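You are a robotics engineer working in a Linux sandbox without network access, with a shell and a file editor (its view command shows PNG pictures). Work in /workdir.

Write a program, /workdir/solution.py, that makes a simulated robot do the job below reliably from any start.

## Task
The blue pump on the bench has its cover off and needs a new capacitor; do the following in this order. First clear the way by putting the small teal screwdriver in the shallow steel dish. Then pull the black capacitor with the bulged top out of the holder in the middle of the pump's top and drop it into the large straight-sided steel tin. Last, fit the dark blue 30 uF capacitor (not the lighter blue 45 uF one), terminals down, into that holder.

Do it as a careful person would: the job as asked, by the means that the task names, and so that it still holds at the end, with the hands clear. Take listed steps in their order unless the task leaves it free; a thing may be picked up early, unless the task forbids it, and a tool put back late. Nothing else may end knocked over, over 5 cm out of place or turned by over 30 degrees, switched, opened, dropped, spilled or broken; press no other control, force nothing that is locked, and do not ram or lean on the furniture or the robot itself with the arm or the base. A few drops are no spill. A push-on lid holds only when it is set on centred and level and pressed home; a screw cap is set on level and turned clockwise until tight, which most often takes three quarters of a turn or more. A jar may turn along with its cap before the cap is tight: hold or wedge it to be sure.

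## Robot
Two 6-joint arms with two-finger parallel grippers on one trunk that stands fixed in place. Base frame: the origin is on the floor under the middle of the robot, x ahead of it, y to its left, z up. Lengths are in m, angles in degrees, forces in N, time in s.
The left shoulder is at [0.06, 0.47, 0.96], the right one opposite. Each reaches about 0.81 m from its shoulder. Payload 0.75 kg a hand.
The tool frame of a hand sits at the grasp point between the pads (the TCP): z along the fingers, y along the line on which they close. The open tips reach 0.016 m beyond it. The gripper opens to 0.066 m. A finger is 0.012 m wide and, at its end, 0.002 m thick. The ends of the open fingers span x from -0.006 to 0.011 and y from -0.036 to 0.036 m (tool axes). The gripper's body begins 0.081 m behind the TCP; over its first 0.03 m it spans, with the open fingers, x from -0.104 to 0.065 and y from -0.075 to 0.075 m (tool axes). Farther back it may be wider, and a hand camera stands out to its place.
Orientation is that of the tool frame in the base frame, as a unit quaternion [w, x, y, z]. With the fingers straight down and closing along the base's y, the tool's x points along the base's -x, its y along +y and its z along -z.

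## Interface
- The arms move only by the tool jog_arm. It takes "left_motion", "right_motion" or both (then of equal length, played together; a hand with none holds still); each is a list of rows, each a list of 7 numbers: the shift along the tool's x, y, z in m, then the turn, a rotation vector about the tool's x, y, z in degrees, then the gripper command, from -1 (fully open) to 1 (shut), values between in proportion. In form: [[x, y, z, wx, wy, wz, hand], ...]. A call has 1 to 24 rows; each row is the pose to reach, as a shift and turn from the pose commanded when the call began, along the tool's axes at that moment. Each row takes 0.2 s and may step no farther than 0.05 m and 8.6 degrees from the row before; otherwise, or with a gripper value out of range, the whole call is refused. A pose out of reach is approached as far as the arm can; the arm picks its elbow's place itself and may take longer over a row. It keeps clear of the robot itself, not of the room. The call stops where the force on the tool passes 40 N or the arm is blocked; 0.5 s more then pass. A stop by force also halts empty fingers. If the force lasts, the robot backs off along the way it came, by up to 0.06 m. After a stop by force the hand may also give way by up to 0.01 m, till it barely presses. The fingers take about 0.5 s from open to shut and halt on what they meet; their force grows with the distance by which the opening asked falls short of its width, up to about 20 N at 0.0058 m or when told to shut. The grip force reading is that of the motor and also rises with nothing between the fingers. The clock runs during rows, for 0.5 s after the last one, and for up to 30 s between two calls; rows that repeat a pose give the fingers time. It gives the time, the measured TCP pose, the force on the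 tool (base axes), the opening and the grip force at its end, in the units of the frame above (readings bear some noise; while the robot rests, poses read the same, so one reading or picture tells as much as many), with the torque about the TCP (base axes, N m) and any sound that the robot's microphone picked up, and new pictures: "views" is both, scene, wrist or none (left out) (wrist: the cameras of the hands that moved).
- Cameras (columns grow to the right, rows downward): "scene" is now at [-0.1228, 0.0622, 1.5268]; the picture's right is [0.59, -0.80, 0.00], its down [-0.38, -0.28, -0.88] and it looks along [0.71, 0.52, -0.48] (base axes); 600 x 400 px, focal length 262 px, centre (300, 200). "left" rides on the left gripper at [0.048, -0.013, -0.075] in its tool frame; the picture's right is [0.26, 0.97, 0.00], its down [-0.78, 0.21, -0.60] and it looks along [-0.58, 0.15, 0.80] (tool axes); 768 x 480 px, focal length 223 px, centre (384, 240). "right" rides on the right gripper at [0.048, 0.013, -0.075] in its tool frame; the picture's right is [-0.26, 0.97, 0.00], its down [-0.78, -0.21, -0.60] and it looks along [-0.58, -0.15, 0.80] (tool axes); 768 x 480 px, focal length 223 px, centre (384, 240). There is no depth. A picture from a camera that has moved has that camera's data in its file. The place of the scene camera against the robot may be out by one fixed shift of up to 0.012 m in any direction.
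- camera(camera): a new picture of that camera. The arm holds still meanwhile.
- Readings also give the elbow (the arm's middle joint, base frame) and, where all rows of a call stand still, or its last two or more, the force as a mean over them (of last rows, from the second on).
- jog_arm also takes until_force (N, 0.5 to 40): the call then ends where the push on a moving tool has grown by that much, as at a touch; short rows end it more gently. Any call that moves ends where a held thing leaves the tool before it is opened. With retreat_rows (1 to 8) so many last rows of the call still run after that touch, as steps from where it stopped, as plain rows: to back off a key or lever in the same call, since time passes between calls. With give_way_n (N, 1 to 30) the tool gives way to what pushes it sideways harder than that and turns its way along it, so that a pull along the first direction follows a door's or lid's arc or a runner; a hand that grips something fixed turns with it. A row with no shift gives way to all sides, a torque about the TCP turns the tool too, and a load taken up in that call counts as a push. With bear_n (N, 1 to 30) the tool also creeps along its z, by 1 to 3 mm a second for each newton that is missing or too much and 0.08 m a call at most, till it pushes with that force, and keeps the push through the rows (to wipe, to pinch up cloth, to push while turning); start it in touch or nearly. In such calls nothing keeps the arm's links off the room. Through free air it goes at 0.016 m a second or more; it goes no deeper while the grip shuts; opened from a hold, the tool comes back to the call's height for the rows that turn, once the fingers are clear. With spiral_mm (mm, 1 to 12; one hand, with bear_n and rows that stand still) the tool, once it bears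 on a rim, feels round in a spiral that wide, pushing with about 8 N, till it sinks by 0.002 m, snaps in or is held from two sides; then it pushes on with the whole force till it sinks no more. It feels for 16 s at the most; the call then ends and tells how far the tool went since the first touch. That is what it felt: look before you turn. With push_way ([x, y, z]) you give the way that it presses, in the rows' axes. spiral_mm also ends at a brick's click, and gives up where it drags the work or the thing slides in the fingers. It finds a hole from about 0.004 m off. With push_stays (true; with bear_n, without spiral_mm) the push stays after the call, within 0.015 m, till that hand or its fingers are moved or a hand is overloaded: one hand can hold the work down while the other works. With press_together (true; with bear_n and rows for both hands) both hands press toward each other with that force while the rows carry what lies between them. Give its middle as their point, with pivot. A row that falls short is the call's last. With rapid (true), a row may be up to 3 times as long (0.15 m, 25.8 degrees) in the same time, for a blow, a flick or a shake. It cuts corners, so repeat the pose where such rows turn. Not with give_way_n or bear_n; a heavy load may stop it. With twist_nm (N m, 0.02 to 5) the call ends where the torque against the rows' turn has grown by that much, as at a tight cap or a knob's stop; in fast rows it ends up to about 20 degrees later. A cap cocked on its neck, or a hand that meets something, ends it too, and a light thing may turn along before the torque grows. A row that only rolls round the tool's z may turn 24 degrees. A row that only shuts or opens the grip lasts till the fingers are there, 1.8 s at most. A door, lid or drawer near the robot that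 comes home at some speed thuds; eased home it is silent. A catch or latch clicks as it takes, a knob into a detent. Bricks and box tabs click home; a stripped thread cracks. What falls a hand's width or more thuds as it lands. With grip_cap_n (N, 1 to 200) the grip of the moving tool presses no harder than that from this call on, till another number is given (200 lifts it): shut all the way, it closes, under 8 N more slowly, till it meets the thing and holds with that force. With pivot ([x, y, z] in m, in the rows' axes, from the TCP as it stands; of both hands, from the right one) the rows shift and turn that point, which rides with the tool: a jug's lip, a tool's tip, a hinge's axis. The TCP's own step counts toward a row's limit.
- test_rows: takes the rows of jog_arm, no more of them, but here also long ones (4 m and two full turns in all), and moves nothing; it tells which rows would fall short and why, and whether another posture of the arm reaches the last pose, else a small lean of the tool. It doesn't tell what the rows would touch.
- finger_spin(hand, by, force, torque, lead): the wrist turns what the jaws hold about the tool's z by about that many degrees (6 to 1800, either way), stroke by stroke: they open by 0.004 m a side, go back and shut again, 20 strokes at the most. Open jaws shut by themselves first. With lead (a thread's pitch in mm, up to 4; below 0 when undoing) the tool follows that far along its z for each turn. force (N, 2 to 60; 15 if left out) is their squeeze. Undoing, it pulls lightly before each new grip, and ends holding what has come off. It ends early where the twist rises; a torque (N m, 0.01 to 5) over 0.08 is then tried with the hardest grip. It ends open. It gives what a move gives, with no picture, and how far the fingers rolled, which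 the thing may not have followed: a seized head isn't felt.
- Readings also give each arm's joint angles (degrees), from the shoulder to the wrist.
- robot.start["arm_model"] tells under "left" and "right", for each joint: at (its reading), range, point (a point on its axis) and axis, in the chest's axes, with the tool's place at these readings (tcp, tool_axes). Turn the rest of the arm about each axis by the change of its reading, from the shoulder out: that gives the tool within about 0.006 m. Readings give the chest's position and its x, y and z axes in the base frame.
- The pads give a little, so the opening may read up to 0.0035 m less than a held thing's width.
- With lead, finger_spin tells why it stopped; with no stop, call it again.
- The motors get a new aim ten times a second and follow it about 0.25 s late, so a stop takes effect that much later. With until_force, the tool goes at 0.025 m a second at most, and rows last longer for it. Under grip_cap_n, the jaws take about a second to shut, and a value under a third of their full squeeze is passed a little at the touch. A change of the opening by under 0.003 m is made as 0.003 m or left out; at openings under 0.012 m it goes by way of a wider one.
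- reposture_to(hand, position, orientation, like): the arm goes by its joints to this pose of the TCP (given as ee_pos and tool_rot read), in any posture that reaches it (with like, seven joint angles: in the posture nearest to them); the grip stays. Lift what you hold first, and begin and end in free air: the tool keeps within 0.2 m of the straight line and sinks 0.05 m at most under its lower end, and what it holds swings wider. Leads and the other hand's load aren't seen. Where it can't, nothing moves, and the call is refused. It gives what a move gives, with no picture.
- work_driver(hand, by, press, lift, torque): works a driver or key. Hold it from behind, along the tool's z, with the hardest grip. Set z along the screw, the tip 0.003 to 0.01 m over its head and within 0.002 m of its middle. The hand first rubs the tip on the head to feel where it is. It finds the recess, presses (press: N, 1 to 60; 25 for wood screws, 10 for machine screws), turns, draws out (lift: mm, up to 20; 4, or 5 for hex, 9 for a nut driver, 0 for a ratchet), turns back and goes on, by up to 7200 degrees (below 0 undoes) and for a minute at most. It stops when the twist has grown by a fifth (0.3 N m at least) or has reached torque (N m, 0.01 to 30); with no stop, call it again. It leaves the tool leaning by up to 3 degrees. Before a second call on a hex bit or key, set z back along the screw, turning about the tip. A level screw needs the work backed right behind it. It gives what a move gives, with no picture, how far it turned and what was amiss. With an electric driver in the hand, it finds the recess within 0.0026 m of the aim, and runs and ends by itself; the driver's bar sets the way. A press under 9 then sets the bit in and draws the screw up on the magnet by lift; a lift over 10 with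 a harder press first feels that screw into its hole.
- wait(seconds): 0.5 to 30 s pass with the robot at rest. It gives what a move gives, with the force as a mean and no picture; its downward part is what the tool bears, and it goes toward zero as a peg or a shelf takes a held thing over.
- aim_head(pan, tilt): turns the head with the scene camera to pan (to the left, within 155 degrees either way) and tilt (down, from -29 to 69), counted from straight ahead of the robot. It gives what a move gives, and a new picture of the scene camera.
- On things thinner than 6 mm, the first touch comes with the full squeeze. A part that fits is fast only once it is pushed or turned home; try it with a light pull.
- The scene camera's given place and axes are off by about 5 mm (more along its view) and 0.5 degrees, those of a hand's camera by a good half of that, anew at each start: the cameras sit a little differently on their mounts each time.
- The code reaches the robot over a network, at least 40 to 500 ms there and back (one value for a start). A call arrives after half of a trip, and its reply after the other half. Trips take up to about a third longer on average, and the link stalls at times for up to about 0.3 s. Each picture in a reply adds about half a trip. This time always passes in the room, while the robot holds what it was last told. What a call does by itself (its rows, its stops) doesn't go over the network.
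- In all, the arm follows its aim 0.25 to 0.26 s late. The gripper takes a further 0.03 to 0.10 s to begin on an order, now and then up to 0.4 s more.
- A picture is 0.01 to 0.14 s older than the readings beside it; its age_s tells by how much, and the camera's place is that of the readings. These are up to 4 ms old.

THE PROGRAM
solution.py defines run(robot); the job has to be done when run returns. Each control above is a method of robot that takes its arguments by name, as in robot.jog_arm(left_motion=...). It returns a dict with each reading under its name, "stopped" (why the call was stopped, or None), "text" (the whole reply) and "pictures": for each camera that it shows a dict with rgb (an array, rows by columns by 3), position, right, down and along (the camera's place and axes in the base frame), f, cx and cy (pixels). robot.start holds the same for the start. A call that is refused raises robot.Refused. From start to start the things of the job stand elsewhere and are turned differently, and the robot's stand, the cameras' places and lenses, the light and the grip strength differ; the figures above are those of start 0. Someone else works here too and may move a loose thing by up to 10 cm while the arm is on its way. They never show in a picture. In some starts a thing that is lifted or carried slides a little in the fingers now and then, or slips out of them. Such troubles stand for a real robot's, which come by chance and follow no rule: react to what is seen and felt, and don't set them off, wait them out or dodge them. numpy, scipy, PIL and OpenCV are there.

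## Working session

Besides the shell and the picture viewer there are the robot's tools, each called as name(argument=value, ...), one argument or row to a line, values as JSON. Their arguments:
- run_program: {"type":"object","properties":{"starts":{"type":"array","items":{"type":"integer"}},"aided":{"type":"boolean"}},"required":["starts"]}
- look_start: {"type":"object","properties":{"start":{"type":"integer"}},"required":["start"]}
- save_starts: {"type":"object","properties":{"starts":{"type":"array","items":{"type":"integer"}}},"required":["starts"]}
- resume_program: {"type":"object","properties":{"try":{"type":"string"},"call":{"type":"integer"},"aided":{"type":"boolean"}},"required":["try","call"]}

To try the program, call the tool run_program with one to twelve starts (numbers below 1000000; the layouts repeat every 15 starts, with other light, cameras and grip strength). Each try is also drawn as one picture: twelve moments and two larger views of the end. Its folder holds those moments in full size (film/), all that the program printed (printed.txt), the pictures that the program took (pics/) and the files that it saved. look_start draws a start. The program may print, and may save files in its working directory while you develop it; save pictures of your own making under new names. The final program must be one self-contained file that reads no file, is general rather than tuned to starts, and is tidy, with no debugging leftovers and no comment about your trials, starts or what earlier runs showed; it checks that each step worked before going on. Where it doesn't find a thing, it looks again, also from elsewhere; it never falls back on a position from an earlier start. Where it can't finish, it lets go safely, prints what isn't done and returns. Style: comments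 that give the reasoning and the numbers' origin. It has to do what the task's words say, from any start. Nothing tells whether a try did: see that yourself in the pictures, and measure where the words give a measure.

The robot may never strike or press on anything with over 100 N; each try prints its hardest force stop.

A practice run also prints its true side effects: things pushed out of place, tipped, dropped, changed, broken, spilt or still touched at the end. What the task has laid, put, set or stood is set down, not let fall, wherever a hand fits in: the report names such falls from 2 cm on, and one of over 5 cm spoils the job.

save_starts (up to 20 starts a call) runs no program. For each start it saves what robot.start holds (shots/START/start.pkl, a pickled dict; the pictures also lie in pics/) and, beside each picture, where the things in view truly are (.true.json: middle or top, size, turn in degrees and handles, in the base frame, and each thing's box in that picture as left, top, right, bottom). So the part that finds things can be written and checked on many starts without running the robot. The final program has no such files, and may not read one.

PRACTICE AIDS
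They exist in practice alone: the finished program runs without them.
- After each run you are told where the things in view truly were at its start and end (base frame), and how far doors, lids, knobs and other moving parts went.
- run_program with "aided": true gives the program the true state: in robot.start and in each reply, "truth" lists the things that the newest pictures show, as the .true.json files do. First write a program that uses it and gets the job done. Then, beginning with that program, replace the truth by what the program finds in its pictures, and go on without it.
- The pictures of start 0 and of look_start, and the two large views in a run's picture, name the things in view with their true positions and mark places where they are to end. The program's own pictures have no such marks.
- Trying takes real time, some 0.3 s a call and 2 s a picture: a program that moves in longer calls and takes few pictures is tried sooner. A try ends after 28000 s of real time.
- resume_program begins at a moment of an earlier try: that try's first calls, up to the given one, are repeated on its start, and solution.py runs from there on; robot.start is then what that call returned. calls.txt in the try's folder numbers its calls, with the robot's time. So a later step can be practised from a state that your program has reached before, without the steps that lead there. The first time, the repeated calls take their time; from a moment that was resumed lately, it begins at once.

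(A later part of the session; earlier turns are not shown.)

```bash
cd /workdir && ls && wc -l parts/*.py && cat parts/00_head.py parts/10_geom.py parts/20_arm.py
```

```text
dev
ov.py
parts
parts_v1
parts_v2
parts_v3
parts_v4
parts_v5
parts_v6
pics
runs
sets
shots
solution.py
start0
   37 parts/00_head.py
   68 parts/10_geom.py
  247 parts/20_arm.py
  120 parts/30_plan.py
  170 parts/40_view.py
  356 parts/50_find.py
  150 parts/60_moves.py
  690 parts/70_job.py
 1838 total
"""Clear the top of the blue pump, and swap its bulged capacitor for the 30 uF one.

The head camera finds the pump, the dish, the tin and the new capacitor roughly. As the hands lie
millimetres and degrees from where they are read, every grasp and every delivery is then measured
again in the picture of the hand that does it. Lengths are in metres and angles in radians.
"""
from contextlib import suppress
from copy import copy
from dataclasses import dataclass, field, replace
from functools import cache
from itertools import product

import cv2
import numpy as np
from scipy.ndimage import map_coordinates, uniform_filter1d
from scipy.sparse.csgraph import dijkstra
from scipy.spatial.transform import Rotation

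DEG = np.pi / 180
UP = np.array([0.0, 0.0, 1.0])

# Sizes of the things, and heights above the floor as they stand on the bench. They were measured
# by fitting circles to close pictures. No place or heading is assumed.
BENCH = 0.780
# The deck is the pump's brown top. A dark flange runs round it, a white ring round its holder.
DECK, DECK_R, FLANGE_R = 1.093, 0.0653, 0.0775
RING_R, HOLDER_DEPTH = 0.0231, 0.044
STUD_XY, STUD_R, STUD_RISE, LUG_R = 0.060, 0.004, 0.022, 0.016
PIPE_AT, PIPE_R, PIPE_TOP = 0.125, 0.026, 1.045
# Where the red lead lies on the deck, counted from the pump's back.
LEAD_AT = 115 * DEG
DISH_R, DISH_TOP, DISH_FLOOR_R, DISH_FLOOR = 0.075, 0.822, 0.0625, 0.792
TIN_R, TIN_TOP, TIN_FLOOR = 0.060, 0.870, 0.785
# Radii, and heights from the middle. A capacitor's sleeve begins 6.5 mm above the ends of its terminals.
HANDLE = ((0.0068, -0.0245), (0.0068, 0.0245))
SLEEVE = ((0.020, -0.0347), (0.020, 0.0412), (0.0175, 0.0437))
BULGED = ((0.020, -0.034), (0.020, 0.039), (0.018, 0.0435), (0.013, 0.047), (0.007, 0.049))


# ---------------------------------------------------------------- geometry

def unit(v):
    return v / np.linalg.norm(v, axis=-1, keepdims=True)


def turn(rotvec):
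    return Rotation.from_rotvec(rotvec).as_matrix()


def turn_of(matrix):
    return Rotation.from_matrix(matrix).as_rotvec()


def about(angle, i, j):
    """The rotation that turns axis i toward axis j; one for each of the angles."""
    R = np.zeros(np.shape(angle) + (3, 3)) + np.eye(3)
    R[..., i, i] = R[..., j, j] = np.cos(angle)
    R[..., j, i], R[..., i, j] = np.sin(angle), -np.sin(angle)
    return R


def about_y(angle):
    return about(angle, 2, 0)


def about_z(angle):
    return about(angle, 0, 1)


def aim(yaw, pitch):
    """Tool axes for fingers that point along yaw and dip by pitch, with the camera on top."""
    return about_z(yaw) @ about_y(np.pi / 2 + pitch) @ about_z(np.pi)


def tilt_to(axis, start=UP):
    """The shortest rotation that takes `start` to `axis`."""
    normal = np.cross(start, axis)
    return turn(normal / max(np.linalg.norm(normal), 1e-9) * np.arctan2(np.linalg.norm(normal), start @ axis))


def level(angle):
    return np.stack([np.cos(angle), np.sin(angle), np.zeros_like(angle)], -1)


def bearing(v):
    return np.arctan2(v[..., 1], v[..., 0])


def at_height(p, z):
    return np.array([p[0], p[1], z])


def beads(a, b, radius, count):
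    """Spheres (x, y, z, r) strung from a to b."""
    return np.insert(np.linspace(a, b, count, axis=-2), 3, radius, -1)


def placed(spheres, p, R):
    """Spheres given in the frame (p, R), in the base frame."""
    return np.insert(p[..., None, :] + spheres[:, :3] @ R.swapaxes(-1, -2), 3, spheres[:, 3], -1)


def apart(a, b):
    """Distance as seen from above."""
    return np.linalg.norm((a - b)[..., :2], axis=-1)


# ---------------------------------------------------------------- the arms

FULL_OPENING = 0.066


class Trouble(Exception):
    """A step did not go as planned; the job looks again and decides anew. A `grave` one, a
    collision or a whole search in vain, is only put up with twice."""

    def __init__(self, what, grave=False):
        super().__init__(what)
        self.grave = grave


class Arm:
    """Kinematics, shape and motion of one arm. A posture q is six joint angles in radians."""

    # Half the width of each joint's friction band: a command that turns round has to cross it
    # before the joint follows. Measured by stepping each joint to and fro, and set a little
    # low, as falling short is mended by the next small step while overshooting is not.
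    PLAY = np.array([0.13, 0.92, 0.43, 0.12, 0.20, 0.08]) * DEG
    # How far each joint may truly stand from its reading, as fitted to pictures from many postures.
    OFFSETS = np.array([0.5, 0.5, 1.0, 3.0, 1.5, 2.5]) * DEG
    JOINTS = [0, 1, 3, 4, 5, 6]
    # All joints but the last roll at rest: straight ahead, with the hand well above the pump's top.
    REST = np.array([0, -20, 90, 0, 70]) * DEG

    def __init__(self, robot, side):
        self.robot, self.side = robot, side
        model = robot.start["arm_model"][side]
        points = np.array(model["point"])
        self.shoulder = points[1] + robot.start["chest position"]
        self.upper = np.linalg.norm(points[3] - points[1])
        self.fore = np.linalg.norm(points[5] - points[3])
        self.wrist = np.linalg.norm(model["tcp"] - points[5])
        # The elbow sits 0.06 m ahead of the 0.3 m upper arm's line.
        self.crank = np.arctan2(0.06, 0.3)
        roll = np.sign(model["axis"][0][2])
        self.signs = np.array([roll, 1, 1, roll, 1, roll])
        # Elbow and wrist always keep some bend: straight, they would not follow a planned path.
        self.limits = (np.array(model["range"])[self.JOINTS] + [3, -3]) * DEG
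        self.limits[[2, 4], 0] = self.crank + 12 * DEG, 10 * DEG
        # The state of the calibration, and how unsure it is: the joints' offsets, the pump's place.
        self.offsets, self.landmark = np.zeros(6), np.zeros(2)
        self.doubt = np.diag(np.r_[self.OFFSETS, 1, 1] ** 2)
        self.play = np.zeros(6)
        self.opening, self.casts = FULL_OPENING, []
        self.read(robot.start)

    def read(self, reply):
        w, x, y, z = reply[self.side + "_tool_rot"]
        self.width = reply[self.side + "_gripper_width"]
        self.shut = self.width < 0.0015
        self.q = np.array(reply[self.side + "_joint angles"])[self.JOINTS] * self.signs * DEG
        self.read_p = np.array(reply[self.side + "_ee_pos"])
        self.read_R = Rotation.from_quat([x, y, z, w]).as_matrix()
        # The pose reading is finer than the joint readings, except near a straight wrist.
        finer = self.postures(self.read_p, self.read_R) + self.offsets
        if np.abs(finer - self.q).max() < 2 * DEG:
            self.q = finer
        self.p, self.R = self.pose(self.q)

    def calibrate(self, at, axis, height, noise):
        """A step of a Kalman filter for the joints' offsets. An upright thing at a known height
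        was seen `at` a place and with an `axis` in tool axes. `noise` is how far its place may be
        from the pump's, and how unsure its height and its tilt are."""
        def miss(state):
            p, R = self.frames(self.q + state[:6])[2:]
            return np.r_[p + R @ at - [*state[6:], height], (R @ axis)[:2]]

        state = np.r_[self.offsets, self.landmark]
        slopes = np.array([miss(state + step) - miss(state) for step in 1e-5 * np.eye(8)]).T / 1e-5
        # Play and sag change the offsets a little all the time. Seen 3 cm off, the pump has moved.
        moved = noise[0] < 0.03 < np.linalg.norm(miss(state)[:2])
        self.doubt += np.diag(np.r_[0.07 * self.OFFSETS, moved, moved] ** 2)
        spread = slopes @ self.doubt @ slopes.T + np.diag(np.repeat(noise, (2, 1, 2)) ** 2)
        gain = self.doubt @ slopes.T @ np.linalg.inv(spread)
        self.offsets, self.landmark = np.split(state - gain @ miss(state), [6])
        self.doubt -= gain @ slopes @ self.doubt
        self.p, self.R = self.pose(self.q)

    # -- kinematics

    def frames(self, q):
        """Elbow, wrist, TCP and tool axes, as they would be read."""
        q = np.moveaxis(q, -1, 0)
        base = about_z(q[0])
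        elbow = self.shoulder + (base @ about_y(q[1] + self.crank))[..., 2] * self.upper
        fore = base @ about_y(q[1] + q[2])
        wrist = elbow + fore[..., 2] * self.fore
        R = fore @ about_z(q[3]) @ about_y(q[4]) @ about_z(q[5])
        return elbow, wrist, wrist + R[..., 2] * self.wrist, R

    def pose(self, q):
        """TCP and tool axes, as they truly are."""
        return self.frames(q + self.offsets)[2:]

    def postures(self, p, R):
        """The elbow-up posture for each of the poses; NaN where one is out of reach."""
        w = p - R[..., 2] * self.wrist - self.shoulder
        d = np.clip(np.linalg.norm(w, axis=-1), 0.05, self.upper + self.fore - 1e-6)
        lean = np.arctan2(np.hypot(w[..., 0], w[..., 1]), w[..., 2])
        unequal = self.upper ** 2 - self.fore ** 2
        upper = lean - np.arccos((d * d + unequal) / (2 * self.upper * d)) - self.crank
        fore = lean + np.arccos((d * d - unequal) / (2 * self.fore * d))
        M = about_y(-fore) @ about_z(-bearing(w)) @ R
        q = np.stack([bearing(w), upper, fore - upper, bearing(M[..., 2]),
                      np.arccos(np.clip(M[..., 2, 2], -1, 1)), np.arctan2(M[..., 2, 1], -M[..., 2, 0])], -1)
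        q -= self.offsets
        return np.where(((q > self.limits[:, 0]) & (q < self.limits[:, 1])).all(-1, keepdims=True), q, np.nan)

    def solve(self, p, R):
        q = self.postures(p, R)
        return None if np.isnan(q[0]) else q

    def at_rest(self):
        return np.abs(self.q - self.rest())[:3].max() < 6 * DEG

    def rest(self):
        return np.r_[self.REST, self.q[5]]

    def strain(self, q):
        """0 in an easy posture, rising to 1 for each joint that nears a limit."""
        room = np.minimum(q - self.limits[:, 0], self.limits[:, 1] - q)
        return (np.maximum(1 - room / (np.array([10, 10, 35, 20, 25, 15]) * DEG), 0) ** 2).sum(-1)

    # -- shape

    def fingers(self, opening, count=6):
        """Spheres that cover the fingers, in tool axes (outlines taken from side views of them)."""
        parts = []
        for side in (1, -1):
            for t in np.linspace(0, 1, count):
                r = 0.003 + 0.009 * t
                y, z = side * (opening / 2 + r + 0.005 * t), 0.013 - 0.068 * t
                parts.append(beads([0.007 + 0.006 * t, y, z], [-0.019 * t, y, z], r, 2))
        return np.vstack(parts)

    def blockers(self):
        """The fingers and their knuckles, as far as they block the hand's own camera."""
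        knuckles = [beads([x, y * (self.width / 2 + 0.013), z], [x + 0.002, y * (self.width / 2 + 0.033), z - 0.004], 0.009, 3)
                    for y in (1, -1) for x, z in ((0.017, -0.042), (0.018, -0.056))]
        return placed(np.vstack([self.fingers(self.width, 9), *knuckles]) + [0, 0, 0, 0.003], self.p, self.R)

    def hand(self, opening):
        """The fingers, the camera on top, their rail, the body, and the bracket underneath."""
        cube = 0.014 * self.signs[0]
        return np.vstack([self.fingers(opening, 9),
                          beads([0.053, cube, -0.082], [0.02, cube, -0.086], 0.012, 3),
                          beads([-0.004, -opening / 2 - 0.01, -0.074], [-0.004, opening / 2 + 0.01, -0.074], 0.02, 2),
                          beads([-0.015, -0.058, -0.097], [-0.015, 0.058, -0.097], 0.018, 7),
                          beads([0.007, -0.058, -0.097], [0.007, 0.058, -0.097], 0.018, 7),
                          beads([-0.01, 0, -0.12], [-0.01, 0, -0.19], 0.036, 3),
                          beads([-0.055, 0, -0.128], [-0.082, 0, -0.12], 0.032, 2)])

    def body(self, q, shape):
        """Spheres given in tool axes, followed by those of the forearm, in the base frame."""
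        elbow, wrist, p, R = self.frames(q + self.offsets)
        return np.concatenate([placed(shape, p, R), beads(elbow, wrist, 0.035, 8)], -2)

    # -- motion

    def follow(self, path, speed=0.04):
        """Play a path of postures, with at most `speed` metres and 6 degrees a row."""
        knots, goals = [self.q] + list(path), []
        for a, b in zip(knots, knots[1:]):
            probe = [self.pose(q) for q in np.linspace(a, b, 5)]
            span = max(max(np.linalg.norm(p1 - p0) / speed, np.linalg.norm(turn_of(R1 @ R0.T)) / (6 * DEG))
                       for (p0, R0), (p1, R1) in zip(probe, probe[1:]))
            goals += list(np.linspace(a, b, int(max(4 * span, np.abs(b - a).max() / (9 * DEG))) + 2)[1:])
        for first in range(0, len(goals), 18):
            self.send(goals[first:first + 18])

    def send(self, goals, **options):
        """One call. Each joint's command leads by its friction band in the way that it turns."""
        start = previous = self.q
        p0, R0 = self.frames(start + self.play)[2:]
        grip = float(np.clip(1 - 2 * self.opening / FULL_OPENING, -1, 1))
        play, rows, last = self.play.copy(), [], np.zeros(6)
        for q in goals:
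            turning = np.abs(q - previous) > 0.03 * DEG
            play[turning] = (np.sign(q - previous) * self.PLAY)[turning]
            previous = np.where(turning, q, previous)
            p, R = self.frames(q + play)[2:]
            row = np.r_[R0.T @ (p - p0), turn_of(R0.T @ R) / DEG]
            # The interface takes 0.05 m and 8.6 degrees a row.
            parts = int(max(np.linalg.norm((row - last)[:3]) / 0.049, np.linalg.norm((row - last)[3:]) / 8.3)) + 1
            rows += [[*map(float, step), grip] for step in np.linspace(last, row, parts + 1)[1:]]
            last = row
        try:
            reply = self.robot.jog_arm(**{self.side + "_motion": rows[:24]}, **options)
        except self.robot.Refused as refusal:
            raise Trouble(f"a move was refused: {refusal}") from refusal
        self.read(reply)
        followed = (np.abs(self.q - start) > 0.25 * DEG) & (play * (self.q - start) > 0)
        self.play = np.where(followed, play, np.clip(play + goals[-1] - self.q, -self.PLAY, self.PLAY))
        if reply["stopped"]:
            self.play[:] = 0
            raise Trouble(f"the {self.side} arm was {reply['stopped']}", grave=not self.shut)

    def slide(self, p, R=None, speed=0.012):
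        """Take the TCP straight to a pose near by."""
        p0, R0 = self.p, self.R
        swing = np.zeros(3) if R is None else turn_of(R @ R0.T)
        count = int(max(np.linalg.norm(p - p0) / 0.012, np.linalg.norm(swing) / (4 * DEG))) + 1
        path = [self.solve(p0 + s * (p - p0), turn(s * swing) @ R0) for s in np.arange(1, count + 1) / count]
        if any(q is None for q in path) or np.abs(np.diff([self.q, *path], axis=0)).max() > 40 * DEG:
            raise Trouble("a pose is out of reach")
        self.follow(path, speed)

    def settle(self, p, R, within=0.0015):
        """Slide to a pose, and again until the reading is there. False if the hand twice fails to
        move: then it has met something, and each further try would only press harder."""
        stalls = 0
        for _ in range(5):
            start, gap = self.p, np.linalg.norm(self.p - p)
            if stalls == 2 or gap < within and np.linalg.norm(turn_of(R @ self.R.T)) < 1.2 * DEG:
                break
            self.slide(p, R)
            stalls += np.linalg.norm(self.p - start) < 0.25 * gap
        return stalls < 2

    def nudge(self, point, axis, goal):
        """Take a point that rides with the tool a few millimetres to `goal`, keeping `axis` about
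        upright. A joint with a wide friction band lands badly when it turns round, so the others
        stand in for it: half a millimetre off counts like two degrees of lean."""
        def miss(q):
            p, R = self.pose(q)
            return np.r_[(p + R @ point - goal) / 0.0005, (R @ axis)[:2] / (2 * DEG)]

        slopes = np.array([miss(self.q + step) - miss(self.q) for step in 1e-4 * np.eye(6)]).T / 1e-4
        weights = np.full(6, 1 / (10 * DEG))
        for _ in range(3):
            step = np.linalg.solve(slopes.T @ slopes + np.diag(weights ** 2), -slopes.T @ miss(self.q))
            weights = np.where(step * self.play < 0.5 * self.PLAY * np.abs(step), (self.PLAY / (0.45 * DEG)) ** 3 / DEG, weights)
        step = np.where(np.abs(step) > 0.15 * self.PLAY, step, 0)
        self.send([self.q + step / 2, self.q + step])

    def press(self, seconds, force):
        """Creep straight down until the hand bears on something with that force."""
        self.send([self.q] * int(seconds / 0.2), bear_n=force, push_way=[float(v) for v in -UP @ self.read_R])

    def grip(self, opening):
        self.opening = opening
        self.send([self.q] * 4)
```

```bash
cd /workdir && cat parts/30_plan.py parts/40_view.py
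```

```text
# ---------------------------------------------------------------- keeping clear

def post(at, radius, top, foot=0.0, hollow=False):
    """An upright cylinder; a hollow one is only its wall."""
    return [at[0], at[1], radius, top, foot, float(hollow)]


def pump_posts(deck, yaw):
    """The motor, its foot, four lugs with their studs, and the outlet with its flange."""
    posts = [post(deck, FLANGE_R, deck[2]), post(deck, 0.093, 0.90)]
    for k in range(4):
        stud = deck + level(yaw + (k + 0.5) * np.pi / 2) * STUD_XY * 2 ** 0.5
        posts += [post(stud, LUG_R, deck[2] - 0.002, deck[2] - 0.03), post(stud, STUD_R, deck[2] + STUD_RISE, deck[2])]
    pipe = deck + level(yaw + np.pi / 2) * PIPE_AT
    return posts + [post(pipe, PIPE_R, PIPE_TOP), post(pipe, 0.048, 0.94)]


def over_table(at):
    """The robot's own table, with 4 cm to spare."""
    return (at[..., 0] < 0.21) & (np.abs(at[..., 1]) < 0.67)


@dataclass
class Room:
    """What there is to keep clear of. Along the bench, `side` points left and `back` away from the
    robot. Only the stretch from `right` to `left`, and no farther back than `depth`, is taken to be
    free; elsewhere the arm stays above the tallest things there, 1.07 m at the sides and 0.95 m behind.
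    The vessels reach forward to `front`, and the bench ends within 0.04 m of that."""
    posts: np.ndarray
    back: np.ndarray
    side: np.ndarray
    right: float
    left: float
    front: float
    depth: float

    def within(self, at):
        """How far points lie inside the free stretch, along the bench."""
        return np.minimum(at @ self.side - self.right, self.left - at @ self.side)

    def on_bench(self, at, margin=0.0):
        return self.within(at) > margin and at @ self.back > self.front - 0.04 + margin

    def from_posts(self, at):
        px, py, radius, top, foot, hollow = self.posts.T
        x, y, z = np.moveaxis(at[..., None], -2, 0)
        side = np.sqrt((x - px) ** 2 + (y - py) ** 2) - radius
        side, over = np.where(hollow > 0, np.abs(side), side), np.maximum(z - top, foot - z)
        outside = np.sqrt(np.maximum(side, 0) ** 2 + np.maximum(over, 0) ** 2)
        return (outside + np.minimum(np.maximum(side, over), 0)).min(-1)

    def clearances(self, spheres):
        """The distance of each sphere from the posts, the bench, what is not known on it, and the
        robot's own table."""
        at, z = spheres[..., :3], spheres[..., 2]
        beside = np.maximum(self.within(at), self.front - 0.04 - at @ self.back)
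        unknown = np.minimum(np.maximum(beside, z - 1.08), np.maximum(self.depth - at @ self.back, z - 0.96))
        return np.min([self.from_posts(at), unknown, z - np.where(over_table(at), 0.85, BENCH)], 0) - spheres[..., 3]


# Roughly how far a radian of each joint takes the hand; the roll counts as it swings the load.
SWEEP = np.array([0.5, 0.5, 0.35, 0.1, 0.2, 0.08])


def route(arm, goal, room, shape, loaded):
    """A path of postures to `goal` that keeps 3.5 cm clear, or near its ends as much as they do.
    A load stays over the bench, so that it is not lost should it fall. The path is first sought
    by way of stations above and behind both ends, then among scattered ones."""
    def gap(q):
        return room.clearances(arm.body(q, shape)).min(-1)

    ends = np.array([arm.q, goal])
    end_gaps, end_depths = gap(ends), arm.pose(ends)[0] @ room.back
    stations = []
    for q in ends:
        p, R = arm.pose(q)
        stations.append(np.r_[q[0], arm.REST[1:3], q[3], max(q[4], 45 * DEG), q[5]])
        for up in np.array([0, 0.03, 0.06, 0.12, 0.22, 0.32])[:, None] * UP:
            stations += [arm.solve(p + up + way, R) for way in (0, -0.06 * R[:, 2], -0.13 * level(q[0]),
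                                                                0.06 * room.back, -0.06 * room.side)]
    stations = np.array([q for q in stations if q is not None])
    random = np.random.default_rng(0)
    for growth, slack in ((0.15, 0.01), (0.15, 0.01), (0.1, 0.02), (0.1, 0.04), (0.05, 0.08), (0.0, 1)):
        def free(q):
            # The margin grows with the distance from a tight end, as does the arm's straying.
            away = np.linalg.norm((q[:, None] - ends) * SWEEP, axis=-1)
            wanted = np.minimum((end_gaps + growth * away).min(1), 0.038) - 0.004
            front = np.minimum((end_depths + growth * away).min(1), room.front + 0.12) - slack if loaded else -np.inf
            return (gap(q) > wanted) & (arm.pose(q)[0] @ room.back > front)

        way = shortest_way(np.vstack([ends, stations[free(stations)]]), free)
        if way is not None:
            return way
        scatter = random.normal(size=(40, 6)) * np.array([10, 15, 15, 10, 15, 15]) * DEG
        stations = np.vstack([stations, np.clip(random.choice(stations, 40) + scatter, *arm.limits.T)])
    raise Trouble("there is no free way for the arm")


def shortest_way(nodes, free):
    """From the first posture to the second. A link is only tested once a shortest way uses it."""
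    lengths = np.linalg.norm((nodes[:, None] - nodes) * SWEEP, axis=-1) + 0.02
    tested = set()
    for _ in range(800):
        distance, before = dijkstra(lengths, indices=1, return_predecessors=True)
        if np.isinf(distance[0]):
            break
        way = [0]
        while way[-1] != 1:
            way.append(before[way[-1]])
        for a, b in zip(way, way[1:]):
            between = np.linspace(nodes[a], nodes[b], int(lengths[a, b] / 0.012) + 3)[1:-1]
            if (a, b) not in tested and not free(between).all():
                lengths[a, b] = lengths[b, a] = np.inf
                break
            tested.add((a, b))
        else:
            return nodes[way[1:]]
    return None


# ---------------------------------------------------------------- pictures

class View:
    """One picture with its camera, and the spheres that are known to block its sight."""

    def __init__(self, picture, blockers=(), arm=None):
        self.eye = np.array(picture["position"], float)
        self.axes = np.array([picture["right"], picture["down"], picture["along"]], float)
        self.f, self.middle = picture["f"], np.array([picture["cx"], picture["cy"]])
        self.rgb = cv2.GaussianBlur(np.asarray(picture["rgb"], np.float32), (0, 0), 0.7)
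        self.arm = arm
        if arm:
            self.mount = (self.eye - arm.read_p) @ arm.read_R, self.axes @ arm.read_R
            self.ride(arm.p, arm.R)
            # The grey fingers fill most of the lowest rows, and so give the camera's colour cast
            # away. They also mirror what is near, hence the median over its pictures.
            low = self.rgb[-70:].reshape(-1, 3)
            grey = low[low.sum(1) <= np.percentile(low.sum(1), 70)].mean(0) + 1
            arm.casts.append(grey / grey.mean())
            self.rgb /= np.median(arm.casts, 0)
        r, g, b = self.rgb.transpose(2, 0, 1)
        # Ratios to the brightness take out shading; the 30 keeps noise in dark parts small.
        total = r + g + b + 30
        self.light = np.log(total)
        self.red = (r - b) / total
        self.blue, self.dark = -self.red, -self.light
        self.teal = (g - r) / total
        # Blur would shift the edge of a ratio toward the darker side, and this one has to be exact.
        self.navy = (b - g) / total.mean()
        self.pixels = np.stack(np.meshgrid(np.arange(r.shape[1]), np.arange(r.shape[0])), -1) + 0.5
        self.clear = np.pad(np.ones((r.shape[0] - 6, r.shape[1] - 6), np.uint8), 3)
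        self.hide(blockers)
        # The black sleeve shines as bright as the wood, but is known by its slate tone: (blue - green)
        # is 0.02 of its brightness, against -0.02 on wood and tin, 0 on steel and 0.06 on paint and rag.
        tone, green = cv2.GaussianBlur(np.dstack([(b - g) / total, self.teal]), (0, 0), 1).transpose(2, 0, 1)
        glare = np.maximum(self.light - np.percentile(self.light, 75) + 0.3, 0)
        off = np.max([0.02 - tone, tone - 0.045, 2 * green - 0.064, -1.3 * green - 0.018], 0).clip(0) + 0.008 * glare
        self.slate = np.maximum(1 - off / 0.035, 0)
        self.soot = self.slate + 0.5 * self.dark

    def hide(self, spheres):
        """Leave out all that the given spheres cover."""
        rays = self.rays(self.pixels[1::2, 1::2])
        free = np.ones(rays.shape[:2], bool)
        for *centre, radius in spheres:
            offset = centre - self.eye
            free &= rays @ offset < np.sqrt(max(offset @ offset - radius ** 2, 0))
        self.clear = self.clear & cv2.resize(free.astype(np.uint8), self.clear.shape[::-1])

    def mask(self, pixels):
        """The convex hull of pixels."""
        hull = cv2.convexHull(np.clip(pixels - 0.5, -2000, 2000).astype(np.float32))
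        return cv2.fillConvexPoly(np.zeros_like(self.clear), np.rint(hull * 16).astype(np.int32), 1, shift=4)

    def behind(self, points):
        """The mask of all that lies behind the hull of points."""
        points = points[(points - self.eye) @ self.axes[2] > 0.01]
        return self.mask(self.project(points)) if len(points) else np.zeros_like(self.clear)

    def cover(self, points, hole=np.zeros((0, 3))):
        """Leave that out, save for what shows through the hole."""
        self.clear = self.clear & (1 - self.behind(points) | self.behind(hole))

    def ride(self, p, R):
        """Put a camera whose place is given in a hand's tool frame where that hand is."""
        eye, axes = self.mount
        self.eye, self.axes = p + R @ eye, axes @ R.T

    def project(self, points):
        seen = (points - self.eye) @ self.axes.T
        return seen[..., :2] / np.maximum(seen[..., 2:], 1e-4) * self.f + self.middle

    def rays(self, pixels):
        flat = (pixels - self.middle) / self.f
        return unit(np.concatenate([flat, np.ones_like(flat[..., :1])], -1) @ self.axes)

    def on_level(self, pixels, z):
        rays = self.rays(pixels)
        return self.eye + rays * (z - self.eye[2]) / np.minimum(rays[..., 2:], -0.05)

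    def sample(self, image, points):
        """The image's values where points of the room appear."""
        at = self.project(points) - 0.5
        return map_coordinates(image, [at[..., 1], at[..., 0]], order=1, mode="nearest")

    def shows(self, points):
        return self.sample(self.clear, points) > 0


@dataclass
class Pose:
    """Place of a round thing: a point on its axis, and the axis."""
    at: np.ndarray
    axis: np.ndarray
    fit: float = 0.0

    @property
    def lies(self):
        return bool(abs(self.axis[2]) < 0.7)

    @property
    def fallen(self):
        """It lies, or stands on its head."""
        return bool(self.axis[2] < 0.7)


@dataclass
class Edge:
    """Points on an outline, the outline's direction there, and what marks it in a picture:
    a step down by `contrast` on the way out, or a bright line."""
    points: np.ndarray
    tangents: np.ndarray
    inside: np.ndarray
    image: np.ndarray
    contrast: float
    line: bool = False


def across(axis, hint=(0.3, 0.5, 0.8)):
    a = unit(hint - axis * (axis @ hint))
    return a, np.cross(axis, a)


def circle(at, axis, radius, count=72):
    """Points and tangents."""
    a, b = across(axis)
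    angle = np.arange(count)[:, None] * 2 * np.pi / count
    out = np.cos(angle) * a + np.sin(angle) * b
    return at + radius * out, np.cross(axis, out)


def snap(view, pose, edges_of, reaches, sway):
    """Move a pose until its edges lie on the picture's. Each round looks `reach` pixels to both
    sides of every edge point and solves for a shift and a tilt by robust least squares; `sway`
    is the tilt (radians) that counts like one pixel of misfit. fit is the share of points met."""
    at, axis, fit = pose.at, pose.axis, 0.0
    for reach in reaches:
        rows, gaps, weights, count = [], [], [], 0
        for edge in edges_of(at, axis):
            seen = view.shows(edge.points)
            points, sight = edge.points[seen], edge.points[seen] - view.eye
            out = unit(np.cross(edge.tangents[seen], sight))
            out *= np.sign(((points - edge.inside) * out).sum(1, keepdims=True))
            pixel = np.linalg.norm(sight, axis=1, keepdims=True) / view.f
            steps = np.arange(-reach - 3, reach + 3.01, 0.5)
            profile = view.sample(edge.image, points[:, None] + (out * pixel)[:, None] * steps[:, None])
            if edge.line:
                signal = profile[:, 5:-5] - (profile[:, :-10] + profile[:, 10:]) / 2
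            else:
                signal = profile[:, 3:-7] - profile[:, 7:-3]
            best = signal[:, 1:-1].argmax(1) + 1
            low, top, high = (signal[np.arange(len(best)), best + k] for k in (-1, 0, 1))
            gaps.append(steps[best + 5] + np.clip((high - low) / (4 * (2 * top - low - high) + 1e-9), -0.25, 0.25))
            weights.append(np.clip(top / edge.contrast, 0, 1) ** 2 * (top >= np.maximum(low, high)))
            rows.append(np.c_[out, np.cross(points - at, out)] / pixel)
            count += len(points)
        if count < 12:
            return Pose(pose.at, pose.axis, 0.0)
        rows, gaps, weights = np.vstack(rows), np.concatenate(gaps), np.concatenate(weights)
        stiff = np.diag([1 / 0.02 ** 2] * 3 + [1 / sway ** 2] * 3)
        back = np.r_[pose.at - at, np.cross(axis, pose.axis)]
        step = np.zeros(6)
        for spread in np.geomspace(reach, max(reach / 6, 0.6), 6):
            w = weights / (1 + ((gaps - rows @ step) / spread) ** 2) ** 2
            step = np.linalg.solve(rows.T @ (rows * w[:, None]) + stiff, rows.T @ (w * gaps) + stiff @ back)
        fit = (weights * (np.abs(gaps - rows @ step) < 1.5)).sum() / count
        at, axis = at + step[:3], turn(step[3:]) @ axis
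    return Pose(at, axis, fit)
```

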